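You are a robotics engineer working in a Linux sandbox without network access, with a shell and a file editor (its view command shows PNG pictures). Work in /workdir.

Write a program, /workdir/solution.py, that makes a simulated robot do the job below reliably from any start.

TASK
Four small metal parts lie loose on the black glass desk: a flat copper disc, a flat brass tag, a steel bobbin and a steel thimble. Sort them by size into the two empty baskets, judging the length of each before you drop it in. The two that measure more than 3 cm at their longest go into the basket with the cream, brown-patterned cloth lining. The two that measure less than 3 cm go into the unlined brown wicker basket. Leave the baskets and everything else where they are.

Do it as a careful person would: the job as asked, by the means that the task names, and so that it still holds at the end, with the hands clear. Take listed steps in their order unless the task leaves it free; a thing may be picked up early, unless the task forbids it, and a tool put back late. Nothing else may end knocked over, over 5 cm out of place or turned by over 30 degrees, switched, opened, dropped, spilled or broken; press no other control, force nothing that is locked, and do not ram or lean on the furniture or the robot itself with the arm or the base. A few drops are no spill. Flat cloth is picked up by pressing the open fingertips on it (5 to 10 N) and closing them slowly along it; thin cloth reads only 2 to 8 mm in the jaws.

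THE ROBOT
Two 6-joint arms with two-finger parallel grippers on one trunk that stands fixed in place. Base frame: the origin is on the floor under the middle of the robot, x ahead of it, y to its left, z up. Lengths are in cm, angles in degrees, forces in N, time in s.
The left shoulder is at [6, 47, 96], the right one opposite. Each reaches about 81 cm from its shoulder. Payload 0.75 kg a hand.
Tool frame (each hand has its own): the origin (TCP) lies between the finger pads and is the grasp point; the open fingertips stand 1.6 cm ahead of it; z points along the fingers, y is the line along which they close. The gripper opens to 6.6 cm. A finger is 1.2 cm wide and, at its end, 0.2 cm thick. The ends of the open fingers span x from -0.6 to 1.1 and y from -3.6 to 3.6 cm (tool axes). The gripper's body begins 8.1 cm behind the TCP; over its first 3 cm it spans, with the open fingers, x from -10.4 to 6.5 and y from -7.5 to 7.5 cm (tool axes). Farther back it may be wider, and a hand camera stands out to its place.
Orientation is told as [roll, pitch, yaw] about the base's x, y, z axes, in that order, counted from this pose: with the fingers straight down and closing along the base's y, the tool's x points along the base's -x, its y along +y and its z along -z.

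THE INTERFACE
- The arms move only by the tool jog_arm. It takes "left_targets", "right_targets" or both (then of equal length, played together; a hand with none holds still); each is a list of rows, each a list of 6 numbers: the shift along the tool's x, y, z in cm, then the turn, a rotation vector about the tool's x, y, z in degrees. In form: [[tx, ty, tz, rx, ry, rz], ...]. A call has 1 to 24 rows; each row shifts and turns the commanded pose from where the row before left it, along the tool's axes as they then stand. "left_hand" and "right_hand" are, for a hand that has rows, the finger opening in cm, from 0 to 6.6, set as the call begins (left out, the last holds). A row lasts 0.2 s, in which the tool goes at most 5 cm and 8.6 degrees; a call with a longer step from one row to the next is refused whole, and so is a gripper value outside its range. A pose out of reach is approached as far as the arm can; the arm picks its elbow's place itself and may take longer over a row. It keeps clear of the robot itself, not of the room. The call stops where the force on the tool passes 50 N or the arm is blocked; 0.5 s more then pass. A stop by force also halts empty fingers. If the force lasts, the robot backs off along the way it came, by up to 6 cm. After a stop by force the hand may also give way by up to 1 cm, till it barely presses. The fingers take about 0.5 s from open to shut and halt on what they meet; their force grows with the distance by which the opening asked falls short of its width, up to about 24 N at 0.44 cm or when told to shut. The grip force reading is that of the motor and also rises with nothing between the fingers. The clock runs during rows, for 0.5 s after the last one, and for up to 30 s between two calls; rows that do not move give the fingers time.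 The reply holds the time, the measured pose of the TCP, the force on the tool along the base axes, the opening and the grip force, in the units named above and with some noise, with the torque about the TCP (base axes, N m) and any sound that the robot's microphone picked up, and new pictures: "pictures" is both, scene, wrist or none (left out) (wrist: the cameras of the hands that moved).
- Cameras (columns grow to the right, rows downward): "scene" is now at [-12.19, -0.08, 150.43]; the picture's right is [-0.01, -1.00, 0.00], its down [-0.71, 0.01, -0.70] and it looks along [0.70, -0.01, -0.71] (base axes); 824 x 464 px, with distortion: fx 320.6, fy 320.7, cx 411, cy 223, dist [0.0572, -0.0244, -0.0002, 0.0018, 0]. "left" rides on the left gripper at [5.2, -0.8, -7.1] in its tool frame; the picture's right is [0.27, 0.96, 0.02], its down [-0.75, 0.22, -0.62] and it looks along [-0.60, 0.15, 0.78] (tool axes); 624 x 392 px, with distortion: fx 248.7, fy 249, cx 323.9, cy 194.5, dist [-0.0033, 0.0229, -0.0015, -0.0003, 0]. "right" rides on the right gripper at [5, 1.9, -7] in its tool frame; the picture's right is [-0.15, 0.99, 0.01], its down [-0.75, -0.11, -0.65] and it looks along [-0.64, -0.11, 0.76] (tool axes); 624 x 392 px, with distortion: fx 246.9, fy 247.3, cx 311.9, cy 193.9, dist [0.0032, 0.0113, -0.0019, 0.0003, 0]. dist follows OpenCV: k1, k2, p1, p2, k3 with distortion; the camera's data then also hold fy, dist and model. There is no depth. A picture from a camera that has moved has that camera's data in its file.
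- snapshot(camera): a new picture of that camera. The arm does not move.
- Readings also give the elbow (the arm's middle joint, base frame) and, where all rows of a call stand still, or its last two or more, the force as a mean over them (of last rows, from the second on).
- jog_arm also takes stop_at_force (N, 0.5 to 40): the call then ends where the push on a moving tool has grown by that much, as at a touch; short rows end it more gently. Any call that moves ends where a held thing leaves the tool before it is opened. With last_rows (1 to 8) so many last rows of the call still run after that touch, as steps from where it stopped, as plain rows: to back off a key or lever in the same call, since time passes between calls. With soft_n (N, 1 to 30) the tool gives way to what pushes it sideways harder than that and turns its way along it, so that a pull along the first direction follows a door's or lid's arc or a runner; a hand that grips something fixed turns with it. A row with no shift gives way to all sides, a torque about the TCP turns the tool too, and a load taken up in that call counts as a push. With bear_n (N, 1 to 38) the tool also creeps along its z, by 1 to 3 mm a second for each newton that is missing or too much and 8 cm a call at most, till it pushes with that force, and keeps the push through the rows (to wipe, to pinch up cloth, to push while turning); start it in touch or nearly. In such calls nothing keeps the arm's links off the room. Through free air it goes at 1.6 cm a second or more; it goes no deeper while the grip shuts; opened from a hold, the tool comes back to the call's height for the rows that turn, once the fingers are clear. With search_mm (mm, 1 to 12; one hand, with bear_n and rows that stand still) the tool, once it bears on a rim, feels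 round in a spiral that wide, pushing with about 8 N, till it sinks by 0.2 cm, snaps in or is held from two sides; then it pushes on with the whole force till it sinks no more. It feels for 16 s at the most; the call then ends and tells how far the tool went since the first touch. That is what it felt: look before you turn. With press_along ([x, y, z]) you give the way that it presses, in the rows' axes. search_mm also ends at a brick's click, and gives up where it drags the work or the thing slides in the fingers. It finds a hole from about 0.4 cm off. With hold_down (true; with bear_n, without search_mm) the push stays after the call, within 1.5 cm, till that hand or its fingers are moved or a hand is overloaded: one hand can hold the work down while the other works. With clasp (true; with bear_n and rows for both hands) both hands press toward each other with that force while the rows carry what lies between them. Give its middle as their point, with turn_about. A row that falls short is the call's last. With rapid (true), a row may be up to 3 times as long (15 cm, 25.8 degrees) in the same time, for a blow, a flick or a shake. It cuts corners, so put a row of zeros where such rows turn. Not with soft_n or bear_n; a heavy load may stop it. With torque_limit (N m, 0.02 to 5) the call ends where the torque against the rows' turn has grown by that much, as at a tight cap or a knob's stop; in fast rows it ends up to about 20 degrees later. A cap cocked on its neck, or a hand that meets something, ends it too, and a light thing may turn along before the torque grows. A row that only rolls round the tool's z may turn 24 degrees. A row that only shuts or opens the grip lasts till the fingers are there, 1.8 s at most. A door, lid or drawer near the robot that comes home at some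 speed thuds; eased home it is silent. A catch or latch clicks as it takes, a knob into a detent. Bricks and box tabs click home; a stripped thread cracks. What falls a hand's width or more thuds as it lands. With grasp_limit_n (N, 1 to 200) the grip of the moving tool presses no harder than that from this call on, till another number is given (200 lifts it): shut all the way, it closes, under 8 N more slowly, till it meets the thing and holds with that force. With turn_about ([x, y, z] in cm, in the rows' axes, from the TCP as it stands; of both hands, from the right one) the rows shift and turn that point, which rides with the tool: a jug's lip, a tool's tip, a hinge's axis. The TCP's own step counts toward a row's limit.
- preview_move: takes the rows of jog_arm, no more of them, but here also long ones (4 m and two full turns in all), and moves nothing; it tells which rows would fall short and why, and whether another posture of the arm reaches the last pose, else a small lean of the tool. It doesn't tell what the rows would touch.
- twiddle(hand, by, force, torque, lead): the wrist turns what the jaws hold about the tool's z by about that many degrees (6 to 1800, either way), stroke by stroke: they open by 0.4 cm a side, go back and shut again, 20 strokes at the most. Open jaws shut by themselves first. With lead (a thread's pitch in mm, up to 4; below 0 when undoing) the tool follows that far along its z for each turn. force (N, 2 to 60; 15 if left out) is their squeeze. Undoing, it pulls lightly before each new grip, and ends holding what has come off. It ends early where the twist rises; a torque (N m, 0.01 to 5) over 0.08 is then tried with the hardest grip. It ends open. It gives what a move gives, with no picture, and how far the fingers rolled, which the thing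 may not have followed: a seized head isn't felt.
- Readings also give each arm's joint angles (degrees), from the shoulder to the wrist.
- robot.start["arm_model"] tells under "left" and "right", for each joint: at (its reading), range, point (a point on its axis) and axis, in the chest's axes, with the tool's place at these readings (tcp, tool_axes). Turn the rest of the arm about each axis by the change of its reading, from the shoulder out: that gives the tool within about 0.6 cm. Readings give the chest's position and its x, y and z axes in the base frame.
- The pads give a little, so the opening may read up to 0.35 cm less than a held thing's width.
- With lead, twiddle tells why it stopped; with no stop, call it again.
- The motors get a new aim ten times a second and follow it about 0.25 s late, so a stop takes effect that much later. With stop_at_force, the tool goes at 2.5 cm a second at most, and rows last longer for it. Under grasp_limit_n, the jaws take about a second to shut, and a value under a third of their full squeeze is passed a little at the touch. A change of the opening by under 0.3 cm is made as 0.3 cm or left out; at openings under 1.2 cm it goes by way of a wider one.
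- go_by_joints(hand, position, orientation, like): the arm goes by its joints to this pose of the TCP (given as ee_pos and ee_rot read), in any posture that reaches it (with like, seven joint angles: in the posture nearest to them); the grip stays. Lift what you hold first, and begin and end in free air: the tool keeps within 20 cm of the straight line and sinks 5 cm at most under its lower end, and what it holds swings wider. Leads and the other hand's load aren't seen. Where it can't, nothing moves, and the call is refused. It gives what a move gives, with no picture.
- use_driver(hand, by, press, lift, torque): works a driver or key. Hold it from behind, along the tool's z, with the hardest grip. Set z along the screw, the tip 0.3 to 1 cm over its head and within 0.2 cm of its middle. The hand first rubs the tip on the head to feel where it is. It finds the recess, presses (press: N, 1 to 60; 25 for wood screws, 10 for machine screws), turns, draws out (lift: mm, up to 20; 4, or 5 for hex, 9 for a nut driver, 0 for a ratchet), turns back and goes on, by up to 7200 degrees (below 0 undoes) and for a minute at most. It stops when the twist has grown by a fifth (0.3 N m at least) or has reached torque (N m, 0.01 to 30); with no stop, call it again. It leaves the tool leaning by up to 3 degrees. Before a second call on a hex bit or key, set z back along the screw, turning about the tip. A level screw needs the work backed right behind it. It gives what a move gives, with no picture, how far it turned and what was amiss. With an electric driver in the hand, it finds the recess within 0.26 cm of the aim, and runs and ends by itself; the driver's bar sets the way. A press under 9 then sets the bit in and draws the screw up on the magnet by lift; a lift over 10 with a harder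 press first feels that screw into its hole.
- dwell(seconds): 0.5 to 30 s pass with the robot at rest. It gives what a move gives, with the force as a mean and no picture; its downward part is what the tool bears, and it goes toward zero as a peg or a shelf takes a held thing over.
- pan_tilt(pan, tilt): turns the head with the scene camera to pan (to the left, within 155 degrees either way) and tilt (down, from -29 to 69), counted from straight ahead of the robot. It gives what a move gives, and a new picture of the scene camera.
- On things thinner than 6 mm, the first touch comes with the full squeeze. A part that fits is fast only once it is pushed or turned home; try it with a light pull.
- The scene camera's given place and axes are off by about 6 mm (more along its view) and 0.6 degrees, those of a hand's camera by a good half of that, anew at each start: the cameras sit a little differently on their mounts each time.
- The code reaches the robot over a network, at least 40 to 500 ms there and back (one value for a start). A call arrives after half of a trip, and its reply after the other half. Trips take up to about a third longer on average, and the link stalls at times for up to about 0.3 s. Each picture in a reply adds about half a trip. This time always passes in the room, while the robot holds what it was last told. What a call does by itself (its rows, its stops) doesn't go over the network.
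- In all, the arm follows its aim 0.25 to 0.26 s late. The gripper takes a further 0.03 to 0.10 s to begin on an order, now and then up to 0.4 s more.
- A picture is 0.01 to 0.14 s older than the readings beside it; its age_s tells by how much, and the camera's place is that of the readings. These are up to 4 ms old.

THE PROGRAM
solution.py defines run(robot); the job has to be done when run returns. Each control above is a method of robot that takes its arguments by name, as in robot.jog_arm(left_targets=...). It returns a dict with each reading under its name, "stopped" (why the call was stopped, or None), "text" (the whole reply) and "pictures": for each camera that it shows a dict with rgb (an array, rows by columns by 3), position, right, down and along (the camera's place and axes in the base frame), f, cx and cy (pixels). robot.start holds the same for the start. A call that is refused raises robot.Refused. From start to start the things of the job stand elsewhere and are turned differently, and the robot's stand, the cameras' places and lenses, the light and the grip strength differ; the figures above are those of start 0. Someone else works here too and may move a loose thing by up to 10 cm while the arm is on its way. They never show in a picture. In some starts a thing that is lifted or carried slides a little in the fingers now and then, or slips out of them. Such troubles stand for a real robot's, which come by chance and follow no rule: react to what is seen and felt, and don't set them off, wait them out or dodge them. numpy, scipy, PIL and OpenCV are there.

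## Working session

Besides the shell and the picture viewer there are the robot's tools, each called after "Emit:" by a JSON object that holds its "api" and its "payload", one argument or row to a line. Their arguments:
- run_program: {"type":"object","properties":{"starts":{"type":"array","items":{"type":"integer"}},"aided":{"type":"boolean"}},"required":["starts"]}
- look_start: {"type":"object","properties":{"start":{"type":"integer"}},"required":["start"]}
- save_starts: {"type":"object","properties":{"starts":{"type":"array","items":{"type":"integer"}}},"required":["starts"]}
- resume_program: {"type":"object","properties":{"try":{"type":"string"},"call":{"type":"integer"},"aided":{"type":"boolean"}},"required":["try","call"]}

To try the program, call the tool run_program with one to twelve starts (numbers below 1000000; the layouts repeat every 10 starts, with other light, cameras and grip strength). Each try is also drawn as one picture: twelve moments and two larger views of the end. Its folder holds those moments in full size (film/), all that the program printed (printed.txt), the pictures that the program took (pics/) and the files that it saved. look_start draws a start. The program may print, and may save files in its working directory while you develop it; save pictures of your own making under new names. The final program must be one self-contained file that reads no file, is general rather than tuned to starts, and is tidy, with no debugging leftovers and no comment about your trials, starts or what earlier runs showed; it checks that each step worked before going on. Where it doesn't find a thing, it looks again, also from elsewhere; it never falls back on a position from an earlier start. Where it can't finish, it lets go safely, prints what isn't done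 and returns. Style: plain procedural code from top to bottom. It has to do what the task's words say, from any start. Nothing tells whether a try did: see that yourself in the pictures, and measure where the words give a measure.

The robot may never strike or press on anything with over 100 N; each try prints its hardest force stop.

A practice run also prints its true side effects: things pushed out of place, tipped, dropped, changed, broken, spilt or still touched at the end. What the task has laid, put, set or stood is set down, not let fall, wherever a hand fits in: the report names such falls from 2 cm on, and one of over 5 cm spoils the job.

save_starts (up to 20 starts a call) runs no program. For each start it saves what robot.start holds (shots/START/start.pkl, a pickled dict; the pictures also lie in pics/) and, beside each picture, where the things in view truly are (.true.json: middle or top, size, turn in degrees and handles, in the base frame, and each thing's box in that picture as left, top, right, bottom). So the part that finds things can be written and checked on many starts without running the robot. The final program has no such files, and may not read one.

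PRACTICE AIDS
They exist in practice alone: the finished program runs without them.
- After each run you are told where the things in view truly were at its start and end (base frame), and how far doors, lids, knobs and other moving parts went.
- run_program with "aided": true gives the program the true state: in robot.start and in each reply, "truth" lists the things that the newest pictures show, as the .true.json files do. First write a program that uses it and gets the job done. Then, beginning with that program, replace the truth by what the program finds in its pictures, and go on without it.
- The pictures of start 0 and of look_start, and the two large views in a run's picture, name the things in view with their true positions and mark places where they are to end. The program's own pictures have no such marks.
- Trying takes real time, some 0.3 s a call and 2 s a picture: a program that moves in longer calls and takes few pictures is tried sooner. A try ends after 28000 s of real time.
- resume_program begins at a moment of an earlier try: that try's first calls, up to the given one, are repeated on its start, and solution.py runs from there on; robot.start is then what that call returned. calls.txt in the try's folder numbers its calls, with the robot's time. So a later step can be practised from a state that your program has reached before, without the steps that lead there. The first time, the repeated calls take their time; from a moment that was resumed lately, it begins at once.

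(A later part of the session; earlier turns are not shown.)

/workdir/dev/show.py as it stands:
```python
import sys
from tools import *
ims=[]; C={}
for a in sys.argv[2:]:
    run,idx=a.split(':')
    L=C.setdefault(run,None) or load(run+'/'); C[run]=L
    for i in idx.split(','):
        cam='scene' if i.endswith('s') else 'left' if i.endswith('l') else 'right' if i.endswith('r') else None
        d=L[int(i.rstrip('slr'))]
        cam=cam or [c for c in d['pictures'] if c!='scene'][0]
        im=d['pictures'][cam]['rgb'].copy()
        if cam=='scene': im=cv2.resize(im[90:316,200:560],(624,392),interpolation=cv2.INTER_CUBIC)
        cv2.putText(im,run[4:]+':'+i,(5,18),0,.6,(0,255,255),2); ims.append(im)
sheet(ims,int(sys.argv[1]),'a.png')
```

```bash
cd /workdir/dev && sed -n 800,1140p main.py; cat tail.py; cat mk.sh
```

```text
    return (strain(job, hand, p, R) + 1.5 * excess(3.0, gap) ** 2 + 10 * excess(1.3, gap)
            + (np.arccos(sight_line[..., 2]) / DEGREE / 40) ** 2)


def fits(job, hand, p, R, points):
    return room(job, hand, p, R, points) > -0.3 and length(within_reach(hand, p, R[:, 2]) - p) < 0.5


def crowding(job, hands, part):
    """For each surveyed place, a cost for being far from these hands or near an edge or another thing."""
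    places = job.survey.places
    taken = [xy for xy in job.survey.clear_specks if length(xy - part.xy) > 4] + job.setbacks
    return (2 * excess(7, job.survey.margins)
            + sum(excess(length(places - SHOULDERS[hand][:2]), 59) for hand in hands)
            + sum(2 * excess(8, rim_distance(basket, places)) for basket in job.baskets.values())
            + sum(2 * excess(7, length(places - xy)) for xy in taken))


def plan_look(job, hand, xy):
    """A pose, as low as is safe, whose camera looks straight down on xy between the fingertips."""
    points = hand_points(6.6)
    for basket in job.baskets.values():
        xy = xy + unit(xy - basket.xy) * excess(4, rim_distance(basket, xy))

    def pose(yaw, pitch, height):
        R = leaning_axes(yaw, pitch, np.arcsin(job.mounts[hand][1] / 10))
        return (np.r_[xy, 0] - R @ job.mounts[hand]) * [1, 1, 0] + np.multiply.outer(job.desk + height, UP), R

    def cost(yaw, pitch, height):
        wanted, R = pose(yaw, pitch, height)
        p = within_reach(hand, wanted, R[..., 2])
        return (length(wanted - p) + strain(job, hand, p, R) + pitch / DEGREE / 20 + height / 5
                + 3 * excess(4.0, room(job, hand, p, R, points)))

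    bounds = [(-np.pi, np.pi), (24 * DEGREE, 42 * DEGREE), (7.5, TRAVEL_HEIGHT)]
    p, R = pose(*cheapest(cost, bounds)[0])
    return within_reach(hand, p, R[:, 2]), R


def grip_offset(part, R):
    """From the desk under a part to the TCP, with the fingertips on the desk and the pads' middle on the part."""
    z = np.linspace(-0.6, 1.6, 23)
    x = np.linspace(np.interp(z, FINGER[:, 0], FINGER[:, 1]), np.interp(z, FINGER[:, 0], FINGER[:, 2]), 9)
    pad = np.c_[x.ravel(), np.zeros(x.size), np.tile(z, 9)]
    return UP * tip_drop(R, part.width + 2)[..., None] - lowest_middle(R, pad, part.middle + 0.2) * [1, 1, 0]


def plan_grasp(job, hand, part):
    """The roomiest upright grasp: level for a flat part, and across the width of an oblong one."""
    points, foot = hand_points(part.width + 2), on_desk(job, part.xy)
    flat, oblong = part.length > LENGTH_LIMIT, part.length > 1.3 * part.width

    def cost(yaw, pitch, tilt):
        R = leaning_axes(yaw, pitch, tilt)
        return (awkwardness(job, hand, foot + grip_offset(part, R), R, points, part) + (tilt / DEGREE / 10) ** 2
                + (pitch / DEGREE / (18 if flat else 30)) ** 2 + 300 * oblong * np.sin(yaw - part.yaw) ** 2)

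    most_tilt = 0 if flat else 20 * DEGREE
    angles, price = cheapest(cost, [(-np.pi, np.pi), (-MOST_LEAN, MOST_LEAN), (-most_tilt, most_tilt)])
    R = leaning_axes(*angles)
    offset = grip_offset(part, R)
    return SimpleNamespace(hand=hand, R=R, angles=angles, offset=offset, way_up=UP, opening=part.width + 2,
                           price=price, possible=fits(job, hand, foot + offset, R, points))


def plan_drag(job, hand, part):
    """A way to put the shut fingertips on top of a part and slide it to free glass nearby, or None."""
    places = job.survey.places
    costs = crowding(job, [hand], part) + np.abs(length(places - part.xy) - 6)
    for basket in job.baskets.values():
        distances = rim_distance(basket, np.linspace(part.xy, places, 10))
        costs += 20 * excess(min(distances[0, 0], 3.0), distances.min(0))
    shift = np.r_[places[costs.argmin()] - part.xy, 0]
    stations = on_desk(job, part.xy) + np.outer([0, 0.3, 1], shift)
    points = np.array([point for point in hand_points(0) if point[2] < -2])

    def offset(R):
        return UP * part.middle - lowest_middle(R, fingertips(0.5), 0.08) - 0.1 * unit(shift)

    def cost(yaw, pitch, tilt):
        R = leaning_axes(yaw, pitch, tilt)
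        return (np.max([awkwardness(job, hand, at + offset(R), R, points, part) for at in stations], axis=0)
                + (pitch / DEGREE / 40) ** 2 + (tilt / DEGREE / 30) ** 2)

    R = leaning_axes(*cheapest(cost, [(-np.pi, np.pi)] + [(-MOST_LEAN, MOST_LEAN)] * 2)[0])
    if not all(fits(job, hand, at + offset(R), R, points) for at in stations):
        return None
    return SimpleNamespace(hand=hand, R=R, offset=offset(R), way_up=UP + 0.35 * unit(shift), opening=0, shift=shift)


def plan_release(job, hand, basket, points):
    """The lowest pose with the fingertips well inside a basket and the hand clear of it, or None."""
    def pose(x, y, height, yaw, pitch, tilt):
        R = leaning_axes(yaw, pitch, tilt)
        return np.stack([basket.xy[0] + x, basket.xy[1] + y, job.desk + height], -1) - R @ TIP, R

    def cost(x, y, height, yaw, pitch, tilt):
        p, R = pose(x, y, height, yaw, pitch, tilt)
        gap = room(job, hand, p, R, points)
        return (strain(job, hand, p, R) + height + 8 * excess(1.6, gap) + 0.5 * excess(3.5, gap)
                + 8 * excess(rim_distance(basket, (p + R @ TIP)[..., :2]), -4.5)
                + (pitch / DEGREE / 40) ** 2 + (tilt / DEGREE / 20) ** 2)

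    top = rim_height(job, basket) - job.desk + 4
    p, R = pose(*cheapest(cost, [(-9, 9), (-9, 9), (1.5, top), (-np.pi, np.pi),
                                 (-MOST_LEAN, MOST_LEAN), (-MOST_LEAN / 2, MOST_LEAN / 2)])[0])
    p = within_reach(hand, p, R[:, 2])
    inside = rim_distance(basket, (p + R @ TIP)[:2]) < -3.5
    return (p, R) if inside and room(job, hand, p, R, points) > 0.8 else None


def plan_set_down(job, part, grasp):
    """A pose that stands a held part on free glass, as it stood before, where both hands reach it."""
    places, hand, points = job.survey.places, grasp.hand, hand_points(grasp.opening)
    xy = places[np.argmin(crowding(job, SHOULDERS, part) + 0.05 * length(places - part.xy))]

    def pose(yaw):
        R = leaning_axes(yaw, *grasp.angles[1:])
        return on_desk(job, xy) + grip_offset(part, R), R

    def cost(yaw):
        return strain(job, hand, *pose(yaw)) + excess(4.0, room(job, hand, *pose(yaw), points))

    return xy, *pose(*cheapest(cost, [(-np.pi, np.pi)])[0])


# ---------------------------------------------------------------- handling a part

def choose_route(job, part):
    """The hand that picks a part up, and the one that can let it go lowest in its basket."""
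    grasps = {hand: plan_grasp(job, hand, part).price for hand in SHOULDERS}
    releases = {hand: plan_release(job, hand, job.baskets[part.basket], hand_points(part.width + 2))
                for hand in SHOULDERS}
    routes = [(grasps[first] + release[0][2] + 3 * (first != last), first, last)
              for first in SHOULDERS for last, release in releases.items() if release]
    if not routes:
        raise StepFailed(f"the {part.basket} basket is out of reach")
    return min(routes)[1:]


def still_there(job, part):
    """Refine a part's place by the last hand picture. False if it should show there and does not."""
    view = hand_view(job, part.hand, job.reply)
    border = part.shapes[-1].border
    steepness = unit(view.position - border.mean(0))[2]
    if steepness < (0.6 if part.length > LENGTH_LIMIT else 0.85):
        return True
    if sight(job, part, 1.2):
        calibrate(job)
        return True
    return not (in_sight(job, view, border) & (basket_gap(job, view, border) > 0.5)).all()


def approach(job, part, plan):
    """Come down over a part under the cameras' eyes; give the TCP's place where the fingers meet it."""
    hand, R = plan.hand, plan.R

    def place(lift):
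        return on_desk(job, part.xy) + plan.offset + plan.way_up * lift

    rise(job, hand)
    go(job, hand, travelling(job, place(15.0)), R)
    set_opening(job, hand, plan.opening)
    for move, lift in ((go, 15.0), (go, 8.0), (steer, 3.5)):
        move(job, hand, place(lift), R, pictures="both")
        follow_baskets(job)
        if not still_there(job, part) and not setbacks_at(job, part.xy):
            raise StepFailed("the part no longer shows where it was")
    job.untouched = []
    return place(0.0)


def drag_clear(job, part, drag):
    """Slide a part by a fingertip from where it cannot be gripped to where it can."""
    hand = drag.hand
    if touch_down(job, hand, approach(job, part, drag), drag.R, part.middle + 1.0) > part.middle + 1.0:
        raise StepFailed("the fingers met something above the part")
    start, R = true_pose(job, hand)
    for goal in np.linspace(start, start + drag.shift, int(length(drag.shift)) + 2)[1:]:
        z = true_pose(job, hand)[0][2]
        if z < start[2] - 0.6:
            raise StepFailed("the fingers slid off the part")
        steer(job, hand, np.r_[goal[:2], z], R)
    job.setbacks.append(part.xy)
    job.leads = [part.xy + drag.shift[:2]]


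def pick_up(job, part, grasp):
    """Touch the desk on both sides of a part and pinch it."""
    hand = grasp.hand
    if not grasp.possible:
        raise StepFailed("no hand can get at the part")
    if touch_down(job, hand, approach(job, part, grasp), grasp.R) > (0.8 if job.touches else 1.5):
        raise StepFailed("the fingers met something above the desk")
    touch = hand, read_pose(job.reply, hand), opening_of(job, hand)
    if abs(set_opening(job, hand, 0) - part.width + 0.1) > 1.0:
        set_opening(job, hand, max(opening_of(job, hand), part.width) + 1)
        raise StepFailed("the fingers did not close on the part")
    job.touches.append(touch)
    calibrate(job)


def holding(job, hand):
    return opening_of(job, hand) > 0.15 and job.reply[hand + "_finger_force"] > 5


def let_go(job, hand):
    """Open, rise a little and make sure that the fingers are empty."""
    p, R = true_pose(job, hand)
    opening = opening_of(job, hand) + 1.8
    for lift in (4.5, 5.5, 6.5):
        set_opening(job, hand, opening)
        go(job, hand, p + UP * lift, R, step=1.2)
        steer(job, hand, p + UP * lift, R)
        if set_opening(job, hand, 0) < 0.15:
            return
    raise StepFailed("the part stays between the fingers")


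def put_in_basket(job, part, grasp):
    """Carry the held part over its basket, lower it as far as the hand fits in, and let go."""
    hand, basket = grasp.hand, job.baskets[part.basket]
    ring = np.pad(compass(12) * [part.length / 2, part.width / 2] @ turn2(part.yaw), ((0, 0), (0, 1)))
    release = plan_release(job, hand, basket, np.r_[hand_points(part.width + 2), TIP + ring @ grasp.R])
    if not release:
        raise StepFailed(f"the {part.basket} basket is out of reach")
    p, R = release
    rise(job, hand)
    go(job, hand, travelling(job, p), R, step=2.5)
    for move, z in ((steer, rim_height(job, basket) + 4), (steer, p[2] + 2.5)):
        move(job, hand, np.r_[p[:2], z], R, pictures="scene")
        follow_baskets(job)
    steer(job, hand, p, R)
    if not holding(job, hand):
        raise StepFailed("the part has left the fingers")
    let_go(job, hand)
    job.put[part.basket] += 1


def put_on_desk(job, part, grasp):
    """Stand the held part where both hands reach it."""
    hand = grasp.hand
    xy, p, R = plan_set_down(job, part, grasp)
    rise(job, hand)
    go(job, hand, travelling(job, p), R, step=2.5)
    go(job, hand, p + UP * 12, R, step=2.0, pictures="scene")
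    follow_baskets(job)
    go(job, hand, p + UP * 5, R, step=2.0)
    if touch_down(job, hand, p, R) > 0.8:
        job.setbacks.append(xy)
        raise StepFailed("the fingers met something above the desk")
    job.leads = [xy]
    let_go(job, hand)


def deliver(job, part, grasp, to_basket):
    """Put the held part into its basket, or else on the desk. Note where it went if it slips out."""
    hand, basket = grasp.hand, job.baskets[part.basket]
    for put in [put_in_basket] * (3 if to_basket else 0) + [put_on_desk] * 3:
        try:
            return put(job, part, grasp)
        except StepFailed as failure:
            print(f"Carrying was broken off: {failure}.")
            if not holding(job, hand):
                break
    else:
        set_opening(job, hand, part.width + 2)
    p, R = true_pose(job, hand)
    tip = p + R @ TIP
    if rim_distance(basket, tip[:2]) > -3.5:
        job.leads, job.empty_places = [tip[:2]], []
    elif tip[2] < rim_height(job, basket):
        job.put[part.basket] += 1
    else:
        job.slipped_in[part.basket] += 1
        job.empty_places = []


def sort_part(job, part):
    """Take a measured part one step on: clear of a tight spot, to the other hand, or into its basket."""
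    try:
        hand, last_hand = choose_route(job, part)
        if hand != part.hand:
            again = inspect(job, hand, part.xy)
            if not again or not again.same_as_last:
                raise StepFailed("the part no longer shows where it was")
            part = again
        print(f"A part measures {part.length:.1f} cm, so it belongs in the {part.basket} basket.")
        grasp = plan_grasp(job, hand, part)
        dearest = DEAREST_GRASPS[min(setbacks_at(job, part.xy), len(DEAREST_GRASPS) - 1)]
        drag = (grasp.price > dearest or not grasp.possible) and plan_drag(job, hand, part)
        if drag:
            return drag_clear(job, part, drag)
        pick_up(job, part, grasp)
    except StepFailed:
        job.setbacks.append(part.xy)
        raise
    deliver(job, part, grasp, hand == last_hand)


def run(robot):
    job = SimpleNamespace(
        robot=robot, reply=robot.start, aims={hand: read_pose(robot.start, hand) for hand in SHOULDERS},
        desk=USUAL_DESK_HEIGHT, errors={name: np.zeros(6) for name in USUAL_ERRORS},
        mounts={}, finger_pictures=dict.fromkeys(SHOULDERS, 0), parts=[], untouched=[], touches=[],
        leads=[], empty_places=[], setbacks=[], put=dict.fromkeys(BASKETS, 0), slipped_in=dict.fromkeys(BASKETS, 0))
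    for hand in SHOULDERS:
        fit_camera_mount(job, hand)
    searches_left = 2
    for _ in range(ROUNDS):
        try:
            for hand in SHOULDERS:
                park(job, hand)
                if opening_of(job, hand) < 6.3:
                    set_opening(job, hand, 6.6)
            part = find_part(job)
            if part:
                sort_part(job, part)
                continue
        except StepFailed as failure:
            print(f"Looking again: {failure}.")
            continue
        searches_left -= 1
        job.empty_places = []
        if not searches_left or all(job.put[kind] + job.slipped_in[kind] >= PARTS_PER_BASKET for kind in BASKETS):
            break
    for hand in [*SHOULDERS] * 2:
        try:
            park(job, hand)
        except StepFailed as failure:
            print(f"The {hand} hand did not get clear: {failure}.")
    for kind, count in job.put.items():
        if count + job.slipped_in[kind] < PARTS_PER_BASKET:
            print(f"Not done: only {count} of {PARTS_PER_BASKET} parts are known to be in the {kind} basket.")


# ======== development logging
import pickle as _pickle, time as _time, traceback as _tb, sys as _sys
_LOG, _NOTES, _T = [], [], {}
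_PARTS = ('thimble', 'steel bobbin', 'copper disc', 'brass fob')
np.set_printoptions(precision=2, suppress=True, linewidth=200)
def _note(*a): _NOTES.append('%3d ' % (len(_LOG) - 1) + ' '.join(('%.2f' % x if isinstance(x, (float, np.floating)) else str(x)) for x in a))
def _keep(name, kw, r):
    d = dict(r); d['call'] = name; d['kw'] = kw
    d['tag'] = '/'.join(f.name for f in _tb.extract_stack() if f.name in _STEPS)
    d['pictures'] = {c: dict(p, rgb=cv2.imencode('.png', np.asarray(p['rgb'], np.uint8), [cv2.IMWRITE_PNG_COMPRESSION, 1])[1]) for c, p in (r.get('pictures') or {}).items()} if not _REPLAY else {}
    _LOG.append(d)
    if r.get('pictures'):
        for t in r.get('truth', []):
            o = _T.get(t['name'])
            if o and 'centre' in t and t['name'] != 'paper stack' and (t['centre'][2] < 86) and length(np.array(o['centre']) - t['centre']) > 0.3: _note('   TRUE MOVE', d['tag'], t['name'], o['centre'], t['centre'], t['size'], t.get('yaw'))
            _T[t['name']] = t
    if r.get('stopped'): _note('   STOP', d['tag'], r['stopped'][:80])
    return r
_REPLAY = False
_STEPS = 'park rise touch_down locate_baskets measure inspect pick_up drag_clear let_go put_in_basket put_on_desk set_opening'.split()
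class _Proxy:
    def __init__(s, robot): s.r = robot; s.Refused = robot.Refused; s.start = _keep('start', {}, robot.start)
    def __getattr__(s, n): return lambda **kw: _keep(n, kw, getattr(s.r, n)(**kw))
def _near(xy):
    c = [(length(xy - _T[n]['centre'][:2]), n) for n in _PARTS if n in _T]
    return (min(c)[1], xy - _T[min(c)[1]]['centre'][:2]) if c else ('?', xy)
def _wrap(name, after):
    f = globals()[name]
    def g(*a, **k):
        t = _time.process_time(); out = f(*a, **k); after(out, _time.process_time() - t, *a, **k); return out
    globals()[name] = g
def _berr(B): return ' '.join('%s %s q%.2f' % (k[0], (b.xy - (_T[k + ' basket']['centre'][:2] if _T else 0)).round(1), b.quality) for k, b in B.items())
_wrap('locate_baskets', lambda o, t, job: _note('head', _berr(job.baskets)))
_wrap('inspect', lambda o, t, job, h, xy: _note('inspect', h, xy, *(('None',) if not o else (*_near(o.xy), o.length, o.width, len(o.others), bool(o.from_head), _berr(job.baskets)))))
_wrap('measure', lambda o, t, job, h, s: o or _note('  false shape', s.xy, s.length, s.width, *_near(s.xy)))
_wrap('sight', lambda o, t, job, part, *a: _note('  sight', *((part.shapes[-1].xy - part.xy, part.shapes[-1].length, part.shapes[-1].width) if o else ('MISS',)), 'h', true_pose(job, part.hand)[0][2] - job.desk))
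_wrap('calibrate', lambda o, t, job: _note('    cal', *_near(job.parts[-1].xy), 'desk', job.desk - (_T['wicker basket']['foot_top_z'][0] if _T else 0), (job.errors[job.parts[-1].hand] / DEGREE).round(1)))
_wrap('plan_grasp', lambda o, t, job, h, part: _note('  grasp', h, (o.angles / DEGREE).round(), o.possible, 'gap', room(job, h, on_desk(job, part.xy) + o.offset, o.R, hand_points(o.opening), part.others), 'price', o.price, 't', t))
_wrap('plan_drag', lambda o, t, job, h, part: _note('  DRAG', h, *(('None',) if not o else (o.R[:, 2], o.R[:, 1], o.shift, 'gap', room(job, h, on_desk(job, part.xy) + o.offset, o.R, hand_points(0)))), 't', t))
_wrap('lies_on_desk', lambda o, t, job, part: o or _note('  not on desk', part.xy, *_near(part.xy)))
_wrap('plan_release', lambda o, t, job, h, b, pts: _note('  release', h, *(('None',) if not o else ('tipz', (o[0] + o[1] @ fingertips(0).mean(0))[2] - job.desk, 'lean', np.arccos(-o[1][2, 2]) / DEGREE, 'roll', wrist_roll(h, *o) / DEGREE, 'gap', room(job, h, *o, pts))), 't', t))
_wrap('touch_down', lambda o, t, job, h, p, R, *a: _note('  touch', true_pose(job, h)[0] - p, Rotation.from_matrix(R.T @ true_pose(job, h)[1]).as_rotvec(degrees=True).round(1), job.reply[h + '_force']))
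_wrap('pick_up', lambda o, t, job, part, g: _note('PICKED', opening_of(job, g.hand), job.reply[g.hand + '_finger_force']))
_wrap('put_in_basket', lambda o, t, job, *a: _note('PUT', job.put))
_wrap('put_on_desk', lambda o, t, job, *a: _note('RELAYED', job.leads))
_run, _print = run, print
def print(*a):
    _note('>>', *a)
    if 'measures' not in a[0]: _print(a[0][:900 if 'File' in a[0] else 85])
def run(robot):
    try: _run(_Proxy(robot))
    except Exception: print(_tb.format_exc()[-900:])
    finally:
        if not _REPLAY:
            _pickle.dump(_LOG, open('log.pkl', 'wb')); open('notes.txt', 'w').write('\n'.join(_NOTES) + '\n')
            _print(len(_LOG), 'calls', sum(len(d['pictures']) for d in _LOG), 'pics')
cd /workdir && cat dev/main.py dev/tail.py > solution.py && python -c "import ast;ast.parse(open('solution.py').read())" && wc -l dev/main.py
```

Emit:
{"api": "run_program", "payload": {
  "starts": [3,8,13,18,6],
  "aided": true
}}

```text
start 3: the program ran to its end; ended at 786 s after 353 calls; force stops 0; side effects: none; picture: runs/013_start3/film.png
truly, at the start (base frame, cm): thimble middle [66.4, 18.6, 80.0], turned 118.0 degrees; wicker basket middle [63.3, -15.7, 84.6], turned -21.0 degrees; steel bobbin middle [41.1, 18.5, 79.4], turned -54.0 degrees; brass fob middle [44.8, 8.9, 79.0], turned 22.0 degrees; lined basket middle [63.9, 30.4, 83.1], turned 2.0 degrees; copper disc middle [47.3, 32.8, 78.9], turned 114.0 degrees
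truly, at the end (base frame, cm): wicker basket middle [63.3, -15.7, 84.6], turned -21.0 degrees; brass fob middle [61.3, 30.3, 79.7], turned 9.0 degrees; lined basket middle [63.9, 30.5, 83.1], turned 2.0 degrees
Carrying was broken off: stopped in row 9 (left hand): the held thing left the tool; 
354 calls 135 pics

start 8: the program ran to its end; ended at 901 s after 331 calls; force stops 0; side effects: none; picture: runs/013_start8/film.png
truly, at the start (base frame, cm): thimble middle [66.0, 12.4, 79.2], turned 104.0 degrees; wicker basket middle [67.2, -9.5, 83.6], turned 39.0 degrees; steel bobbin middle [43.5, 1.8, 78.7], turned -17.0 degrees; brass fob middle [55.6, 16.6, 78.3], turned -91.0 degrees; lined basket middle [69.3, 28.1, 82.1], turned -96.0 degrees; copper disc middle [61.8, 9.4, 78.3], turned -122.0 degrees
truly, at the end (base frame, cm): thimble middle [60.1, -9.4, 79.3], turned -31.0 degrees; wicker basket middle [67.3, -9.5, 83.6], turned 39.0 degrees; steel bobbin middle [68.9, -4.6, 79.6], turned 129.0 degrees; brass fob middle [70.3, 32.6, 78.7], turned -14.0 degrees; lined basket middle [69.3, 28.1, 82.1], turned -96.0 degrees
Looking again: the part no longer shows where it was.
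Looking again: the part no longer shows where it was.
Carrying was broken off: stopped in row 5 (left hand): the held thing left the tool; 
Looking again: the fingers slid off the part.
Carrying was broken off: stopped in row 3 (left hand): the held thing left the tool; 
Looking again: the fingers slid off the part.
332 calls 143 pics

start 13: the program ran to its end; ended at 742 s after 306 calls; force stops 0; side effects: none; picture: runs/013_start13/film.png
truly, at the start (base frame, cm): thimble middle [66.4, 18.6, 80.0], turned 118.0 degrees; wicker basket middle [63.3, -15.7, 84.6], turned -21.0 degrees; steel bobbin middle [41.1, 18.4, 79.4], turned -54.0 degrees; brass fob middle [44.8, 8.9, 79.0], turned 22.0 degrees; lined basket middle [63.9, 30.4, 83.1], turned 2.0 degrees; copper disc middle [47.3, 32.8, 78.9], turned 114.0 degrees
truly, at the end (base frame, cm): thimble middle [59.2, -23.0, 80.4], turned -25.0 degrees; wicker basket middle [63.3, -15.7, 84.6], turned -21.0 degrees; brass fob middle [62.0, 30.5, 79.4], turned 86.0 degrees; lined basket middle [63.9, 30.4, 83.1], turned 2.0 degrees; copper disc middle [62.2, 32.3, 79.7], turned -158.0 degrees
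307 calls 116 pics

start 18: the program ran to its end; ended at 798 s after 361 calls; force stops 2, the hardest at 51 N; side effects: none; picture: runs/013_start18/film.png
truly, at the start (base frame, cm): thimble middle [66.0, 12.4, 79.2], turned 104.0 degrees; wicker basket middle [67.2, -9.5, 83.6], turned 39.0 degrees; steel bobbin middle [43.5, 1.8, 78.7], turned -17.0 degrees; brass fob middle [55.6, 16.6, 78.3], turned -91.0 degrees; lined basket middle [69.3, 28.1, 82.1], turned -96.0 degrees; copper disc middle [61.8, 9.4, 78.3], turned -122.0 degrees
truly, at the end (base frame, cm): wicker basket middle [67.2, -9.5, 83.6], turned 39.0 degrees; brass fob middle [67.6, 28.1, 78.7], turned 1.0 degrees; lined basket middle [69.3, 28.1, 82.1], turned -96.0 degrees; copper disc middle [68.5, 29.3, 79.0], turned 58.0 degrees
Looking again: the part no longer shows where it was.
Looking again: stopped in row 3 (left hand): the force on the tool passed its limit a
Looking again: stopped in row 3 (left hand): the force on the tool passed its limit a
Looking again: the fingers did not close on the part.
Looking again: the fingers met something above the part.
Looking again: the fingers met something above the part.
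362 calls 159 pics

start 6: the program ran to its end; ended at 434 s after 179 calls; force stops 0; side effects: none; picture: runs/013_start6/film.png
truly, at the start (base frame, cm): thimble middle [51.4, 40.6, 79.6], turned 145.0 degrees; wicker basket middle [64.1, 20.2, 84.4], turned -97.0 degrees; steel bobbin middle [30.9, 48.8, 79.2], turned -162.0 degrees; brass fob middle [51.5, 51.6, 78.8], turned -129.0 degrees; lined basket middle [65.8, 68.4, 83.0], turned -178.0 degrees; copper disc middle [41.4, 72.6, 78.7], turned -40.0 degrees
truly, at the end (base frame, cm): thimble middle [60.1, 15.7, 80.0], turned -75.0 degrees; wicker basket middle [64.1, 20.2, 84.4], turned -97.0 degrees; lined basket middle [65.8, 68.4, 83.0], turned -178.0 degrees
Looking again: the part no longer shows where it was.
180 calls 83 pics
```

```bash
cd /workdir && grep -v -e '  sight' -e '   cal' -e release runs/013_start18/notes.txt | cut -c1-190
```

```text
  3 head l [0.4 0.8] q0.95 w [0.3 1. ] q0.95
  9 inspect left [56.25 17.25] brass fob [-0.62 -0.04] 6.19 2.78 2 True l [-1.1 -0.2] q0.95 w [-1.1  0.6] q0.95
  9   grasp left [-95.   6.   0.] True gap 1.30 price 6.46 t 0.22
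  9   grasp right [ 70. -50.   0.] False gap 1.21 price 237.51 t 0.24
  9 >> A part measures 6.2 cm, so it belongs in the lined basket.
  9   grasp left [-95.   6.   0.] True gap 1.30 price 6.46 t 0.21
 23   touch [0.04 0.02 0.08] [-0.2 -0.2 -0.5] [-4.4, 1.5, 8.5]
 24 PICKED 2.50 33.10
 29    TRUE MOVE put_in_basket brass fob [66.6, 28.5, 88.7] [67.2, 28.2, 83.5] [6.0, 2.6, 0.4] -1.00
 34 PUT {'lined': 1, 'wicker': 0}
 39    TRUE MOVE locate_baskets brass fob [67.2, 28.2, 83.5] [67.6, 28.1, 78.7] [6.0, 2.6, 0.4] 1.00
 39 head l [-0.9 -0.2] q0.94 w [-0.9  0.7] q0.95
 44 inspect left [43.75  1.75] steel bobbin [-0.43 -0.05] 2.25 2.25 0 True l [-0.7 -0.1] q0.94 w [-0.8  0.8] q0.95
 44   grasp left [87.  9. -0.] True gap 6.13 price 0.26 t 0.11
 44   grasp right [-108.   15.    1.] True gap 5.02 price 0.51 t 0.17
 53 inspect right [43.07  1.75] steel bobbin [-0.54  0.37] 2.25 2.19 0 True l [-0.8  0.3] q0.94 w [-0.9  1.1] q0.95
 53 >> A part measures 2.2 cm, so it belongs in the wicker basket.
 53   grasp right [-107.   15.    1.] True gap 4.97 price 0.42 t 0.15
 66   touch [ 0.    0.07 -0.08] [-0.1  0.1 -0.2] [2.2, 3.5, 4.9]
 67 PICKED 1.95 33.30
 77 PUT {'lined': 1, 'wicker': 1}
 82    TRUE MOVE locate_baskets steel bobbin [63.1, -7.2, 89.8] [69.1, -1.9, 79.6] [2.1, 2.1, 1.2] 130.00
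 82 head l [-0.9  0.6] q0.94 w [-0.9  1.2] q0.96
 87 inspect left [40. 31.] brass fob [-27.42   3.73] 1.97 1.90 2 True l [-0.8  0.4] q0.94 w [-1.1  1. ] q0.96
 87   grasp left [ 36. -12.  -7.] True gap 0.56 price 17.55 t 0.32
 87   grasp right [ 84. -50. -20.] False gap 0.84 price 340.21 t 0.37
 87 >> A part measures 2.0 cm, so it belongs in the wicker basket.
 87   grasp left [ 36. -12.  -7.] True gap 0.56 price 17.55 t 0.33
 87   DRAG left [ 0.04  0.18 -0.98] [ 0.96 -0.28 -0.01] [ 4.82 -6.33  0.  ] gap 8.65 t 0.32
 94 >> Looking again: the part no longer shows where it was.
 99 head l [-0.5 -0. ] q0.94 w [-0.8  0.7] q0.96
104 inspect left [61.    9.25] copper disc [-0.3   0.19] 3.66 3.56 2 True l [-0.5  0. ] q0.94 w [-0.6  0.8] q0.96
104   grasp left [176.  26.   0.] True gap 2.09 price 3.86 t 0.26
104   grasp right [-125.   50.    0.] False gap -0.87 price 188.69 t 0.26
104 >> A part measures 3.7 cm, so it belongs in the lined basket.
104   grasp left [176.  26.   0.] True gap 2.09 price 3.86 t 0.29
119   touch [ 0.07 -0.01  0.23] [-0.3  0.3 -0. ] [5.7, -4.3, 9.0]
120 PICKED 3.43 33.20
125    TRUE MOVE put_in_basket copper disc [67.5, 29.4, 88.5] [68.6, 29.2, 83.9] [3.6, 3.6, 0.3] 62.00
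130 PUT {'lined': 2, 'wicker': 1}
135    TRUE MOVE locate_baskets copper disc [68.6, 29.2, 83.9] [68.5, 29.3, 79.0] [3.6, 3.6, 0.3] 58.00
135 head l [-0.6  0. ] q0.95 w [-0.9  1.2] q0.78
140 inspect left [67. 13.] thimble [-0.28  0.25] 2.10 2.01 0 True l [-0.5 -0. ] q0.95 w [-0.8  1.2] q0.78
140   grasp left [ 23. -45. -12.] True gap 1.91 price 7.56 t 0.23
140   grasp right [-118.   50.   20.] False gap -0.96 price 321.19 t 0.23
140 >> A part measures 2.1 cm, so it belongs in the wicker basket.
140   grasp left [ 23. -45. -12.] True gap 1.91 price 7.56 t 0.24
153   touch [ 0.11 -0.12  0.22] [-0.2  0.1  0.2] [-16.2, 12.8, 7.0]
154 PICKED 1.65 33.70
165   touch [-0.03  0.02  0.14] [ 0.4 -0.2  0.5] [-3.8, 4.4, 6.8]
169 RELAYED [array([45. ,  1.5])]
174    TRUE MOVE locate_baskets thimble [45.5, 1.3, 91.7] [45.1, 1.3, 79.2] [2.0, 2.0, 2.1] 71.00
174 head l [-0.5  0.1] q0.95 w [-0.7  0.8] q0.96
179 inspect left [45.   1.5] thimble [-0.29  0.07] 1.88 1.81 0 True l [-0.5  0.1] q0.95 w [-0.8  0.8] q0.96
179   grasp left [104.  11.  -1.] True gap 5.95 price 0.31 t 0.12
179   grasp right [-110.   17.    1.] True gap 3.36 price 0.57 t 0.22
188 inspect right [44.81  1.37] thimble [-0.34  0.28] 1.94 1.69 0 True l [-0.5  0.3] q0.95 w [-0.8  0.9] q0.96
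188 >> A part measures 1.9 cm, so it belongs in the wicker basket.
188   grasp right [-110.   17.    1.] True gap 3.44 price 0.47 t 0.17
201   touch [ 0.03 -0.03  0.06] [ 0.3 -0.3  0.1] [-9.1, -10.6, 4.0]
202 PICKED 1.75 32.90
212 PUT {'lined': 2, 'wicker': 2}
217    TRUE MOVE locate_baskets thimble [62.6, -6.9, 89.6] [63.2, -6.1, 79.5] [2.0, 2.0, 2.1] -135.00
217 head l [-0.5  0.3] q0.94 w [-0.9  1.1] q0.74
220   false shape [ 92.81 -35.88] 2.10 1.25 steel bobbin [ 23.71 -33.98]
220 inspect right [ 82.5  -29.25] None
226 inspect left [40.25 31.  ] brass fob [-27.3    3.64] 1.98 1.88 2 True l [-0.3  0.2] q0.94 w [-1.1  0.9] q0.74
226   grasp left [-145.    9.    3.] True gap 0.58 price 16.39 t 0.35
226   grasp right [ 84. -50. -20.] False gap 0.84 price 339.20 t 0.37
226 >> A part measures 2.0 cm, so it belongs in the wicker basket.
226   grasp left [-145.    9.    3.] True gap 0.58 price 16.39 t 0.37
226   DRAG left [ 0.03  0.18 -0.98] [ 0.96 -0.27 -0.02] [ 4.7  -6.24  0.  ] gap 8.61 t 0.42
249   touch [ 0.05 -0.04 -1.06] [-1.  -0.6 -0.1] [0.8, -0.5, 13.2]
251    STOP drag_clear stopped in row 3 (left hand): the force on the tool passed its limit at 50 N (th
251 >> Looking again: stopped in row 3 (left hand): the force on the tool passed its limit at 50 N (the readings are from after the stop); the commanded pose is now the measured one.
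256 head l [-0.2 -0. ] q0.95 w [-1.   0.6] q0.74
261 inspect left [40.5 31. ] brass fob [-27.23   3.72] 1.95 1.90 3 True l [-0.3  0.1] q0.95 w [-1.3  0.7] q0.74
261   grasp left [ 29.   7. -20.] True gap 0.17 price 27.61 t 0.44
261   grasp right [ 84. -50. -20.] False gap 0.85 price 342.51 t 0.44
261 >> A part measures 2.0 cm, so it belongs in the wicker basket.
261   grasp left [ 29.   7. -20.] True gap 0.17 price 27.61 t 0.44
261   DRAG left [ 0.03  0.18 -0.98] [ 0.97 -0.25 -0.02] [ 4.63 -6.32  0.  ] gap 8.63 t 0.52
285   touch [-0.03  0.04 -1.09] [-1.1 -0.3 -0.1] [-7.5, 2.4, 19.7]
287    STOP drag_clear stopped in row 3 (left hand): the force on the tool passed its limit at 51 N (th
287 >> Looking again: stopped in row 3 (left hand): the force on the tool passed its limit at 51 N (the readings are from after the stop); the commanded pose is now the measured one.
292 head l [-0.2 -0. ] q0.94 w [-1.   0.6] q0.96
297 inspect left [40.5 31. ] brass fob [-27.22   3.7 ] 1.95 1.91 2 True l [-0.1  0. ] q0.94 w [-1.1  0.6] q0.96
297   grasp left [ 39. -12.  -6.] True gap 0.59 price 16.99 t 0.35
297   grasp right [ 83. -50. -20.] False gap 0.85 price 341.86 t 0.37
297 >> A part measures 1.9 cm, so it belongs in the wicker basket.
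297   grasp left [ 39. -12.  -6.] True gap 0.59 price 16.99 t 0.37
310   touch [ 0.05 -0.06  0.22] [ 0.1 -0.2  0.1] [-0.1, -0.5, 12.0]
312 >> Looking again: the fingers did not close on the part.
317 head l [-0.3  0. ] q0.94 w [-1.1  0.6] q0.96
322 inspect left [40.5  31.25] brass fob [-27.25   3.65] 1.97 1.92 2 True l [-0.1  0. ] q0.94 w [-1.2  0.6] q0.96
322   grasp left [38. -9. -8.] True gap 0.59 price 17.07 t 0.25
322   grasp right [ 84. -50. -20.] False gap 0.85 price 340.40 t 0.33
322 >> A part measures 2.0 cm, so it belongs in the wicker basket.
322   grasp left [38. -9. -8.] True gap 0.59 price 17.07 t 0.24
322   DRAG left [ 0.03  0.19 -0.98] [ 0.98 -0.21 -0.01] [ 4.65 -6.25  0.  ] gap 8.63 t 0.39
333   touch [ 0.17 -0.04  2.14] [-0.5 -0.2 -0.4] [6.0, -3.8, 2.4]
333 >> Looking again: the fingers met something above the part.
338 head l [-0.1 -0. ] q0.94 w [-1.4  0.4] q0.75
343 inspect left [40.75 31.25] brass fob [-25.26   3.72] 1.81 1.69 2 True l [ 0.  -0.1] q0.94 w [-1.6  0.4] q0.75
343   grasp left [-30.   7.  -4.] True gap 0.39 price 19.63 t 0.28
343   grasp right [ 82. -50. -20.] False gap 0.81 price 367.62 t 0.32
343 >> A part measures 1.8 cm, so it belongs in the wicker basket.
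343   grasp left [-30.   7.  -4.] True gap 0.39 price 19.63 t 0.30
343   DRAG left [-0.14  0.04 -0.99] [ 0.51  0.86 -0.03] [ 2.66 -6.32  0.  ] gap 6.86 t 0.36
354   touch [0.18 0.09 2.25] [-0.2 -0.8  0. ] [-2.4, 1.1, 4.1]
354 >> Looking again: the fingers met something above the part.
359 head l [-0.1 -0. ] q0.94 w [-1.4  0.5] q0.96
360 inspect left [40.75 31.5 ] None
```

View /workdir/runs/013_start18/film.png

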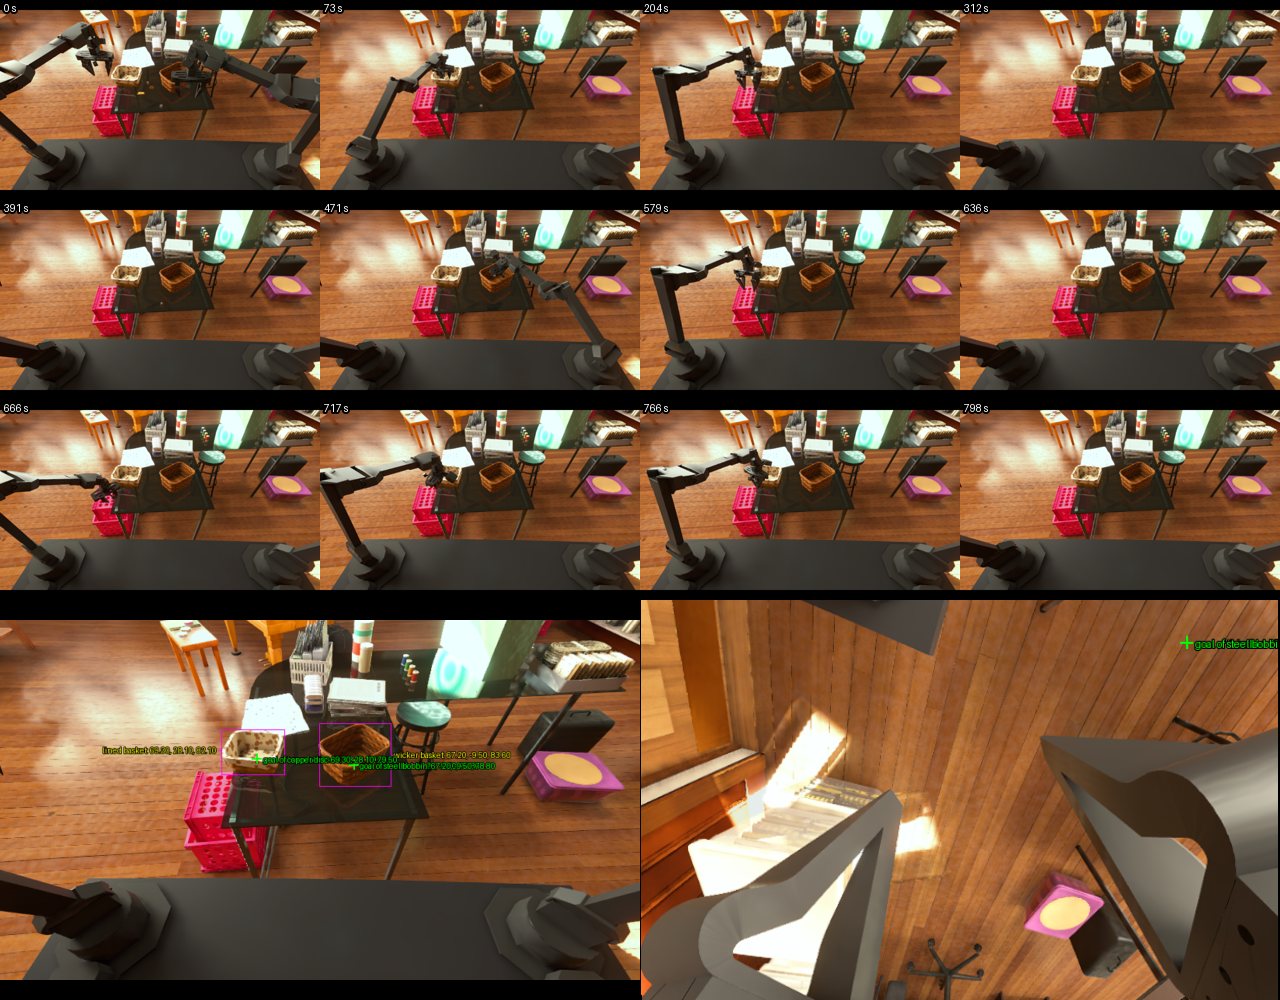

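```bash
cd /workdir/dev && sed -n '/^ 82/,/^ 94/p' ../runs/013_start18/notes.txt | cut -c1-170; python show.py 2 013_start18:83,84,85,87
```

```text
 82    TRUE MOVE locate_baskets steel bobbin [63.1, -7.2, 89.8] [69.1, -1.9, 79.6] [2.1, 2.1, 1.2] 130.00
 82 head l [-0.9  0.6] q0.94 w [-0.9  1.2] q0.96
 84   sight MISS h 19.21
 85   sight [-0.06 -0.13] 1.99 1.91 h 17.92
 87   sight [0.03 0.04] 1.96 1.85 h 7.88
 87     cal brass fob [-27.42   3.73] desk -0.08 [ 0.   0.3 -0.4  1.7  2.8 -2.6]
 87 inspect left [40. 31.] brass fob [-27.42   3.73] 1.97 1.90 2 True l [-0.8  0.4] q0.94 w [-1.1  1. ] q0.96
 87   grasp left [ 36. -12.  -7.] True gap 0.56 price 17.55 t 0.32
 87   grasp right [ 84. -50. -20.] False gap 0.84 price 340.21 t 0.37
 87   release left tipz 11.52 lean 49.81 roll 4.57 gap 1.63 t 0.92
 87   release right tipz 8.00 lean 30.08 roll -6.05 gap 1.64 t 0.92
 87 >> A part measures 2.0 cm, so it belongs in the wicker basket.
 87   grasp left [ 36. -12.  -7.] True gap 0.56 price 17.55 t 0.33
 87   DRAG left [ 0.04  0.18 -0.98] [ 0.96 -0.28 -0.01] [ 4.82 -6.33  0.  ] gap 8.65 t 0.32
 92   sight MISS h 17.03
 93   sight [0.41 0.15] 2.24 1.88 h 10.53
 93     cal brass fob [-27.02   3.65] desk -0.16 [ 0.1  0.3 -0.5  1.4  2.4 -3.3]
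 94   sight MISS h 6.84
```

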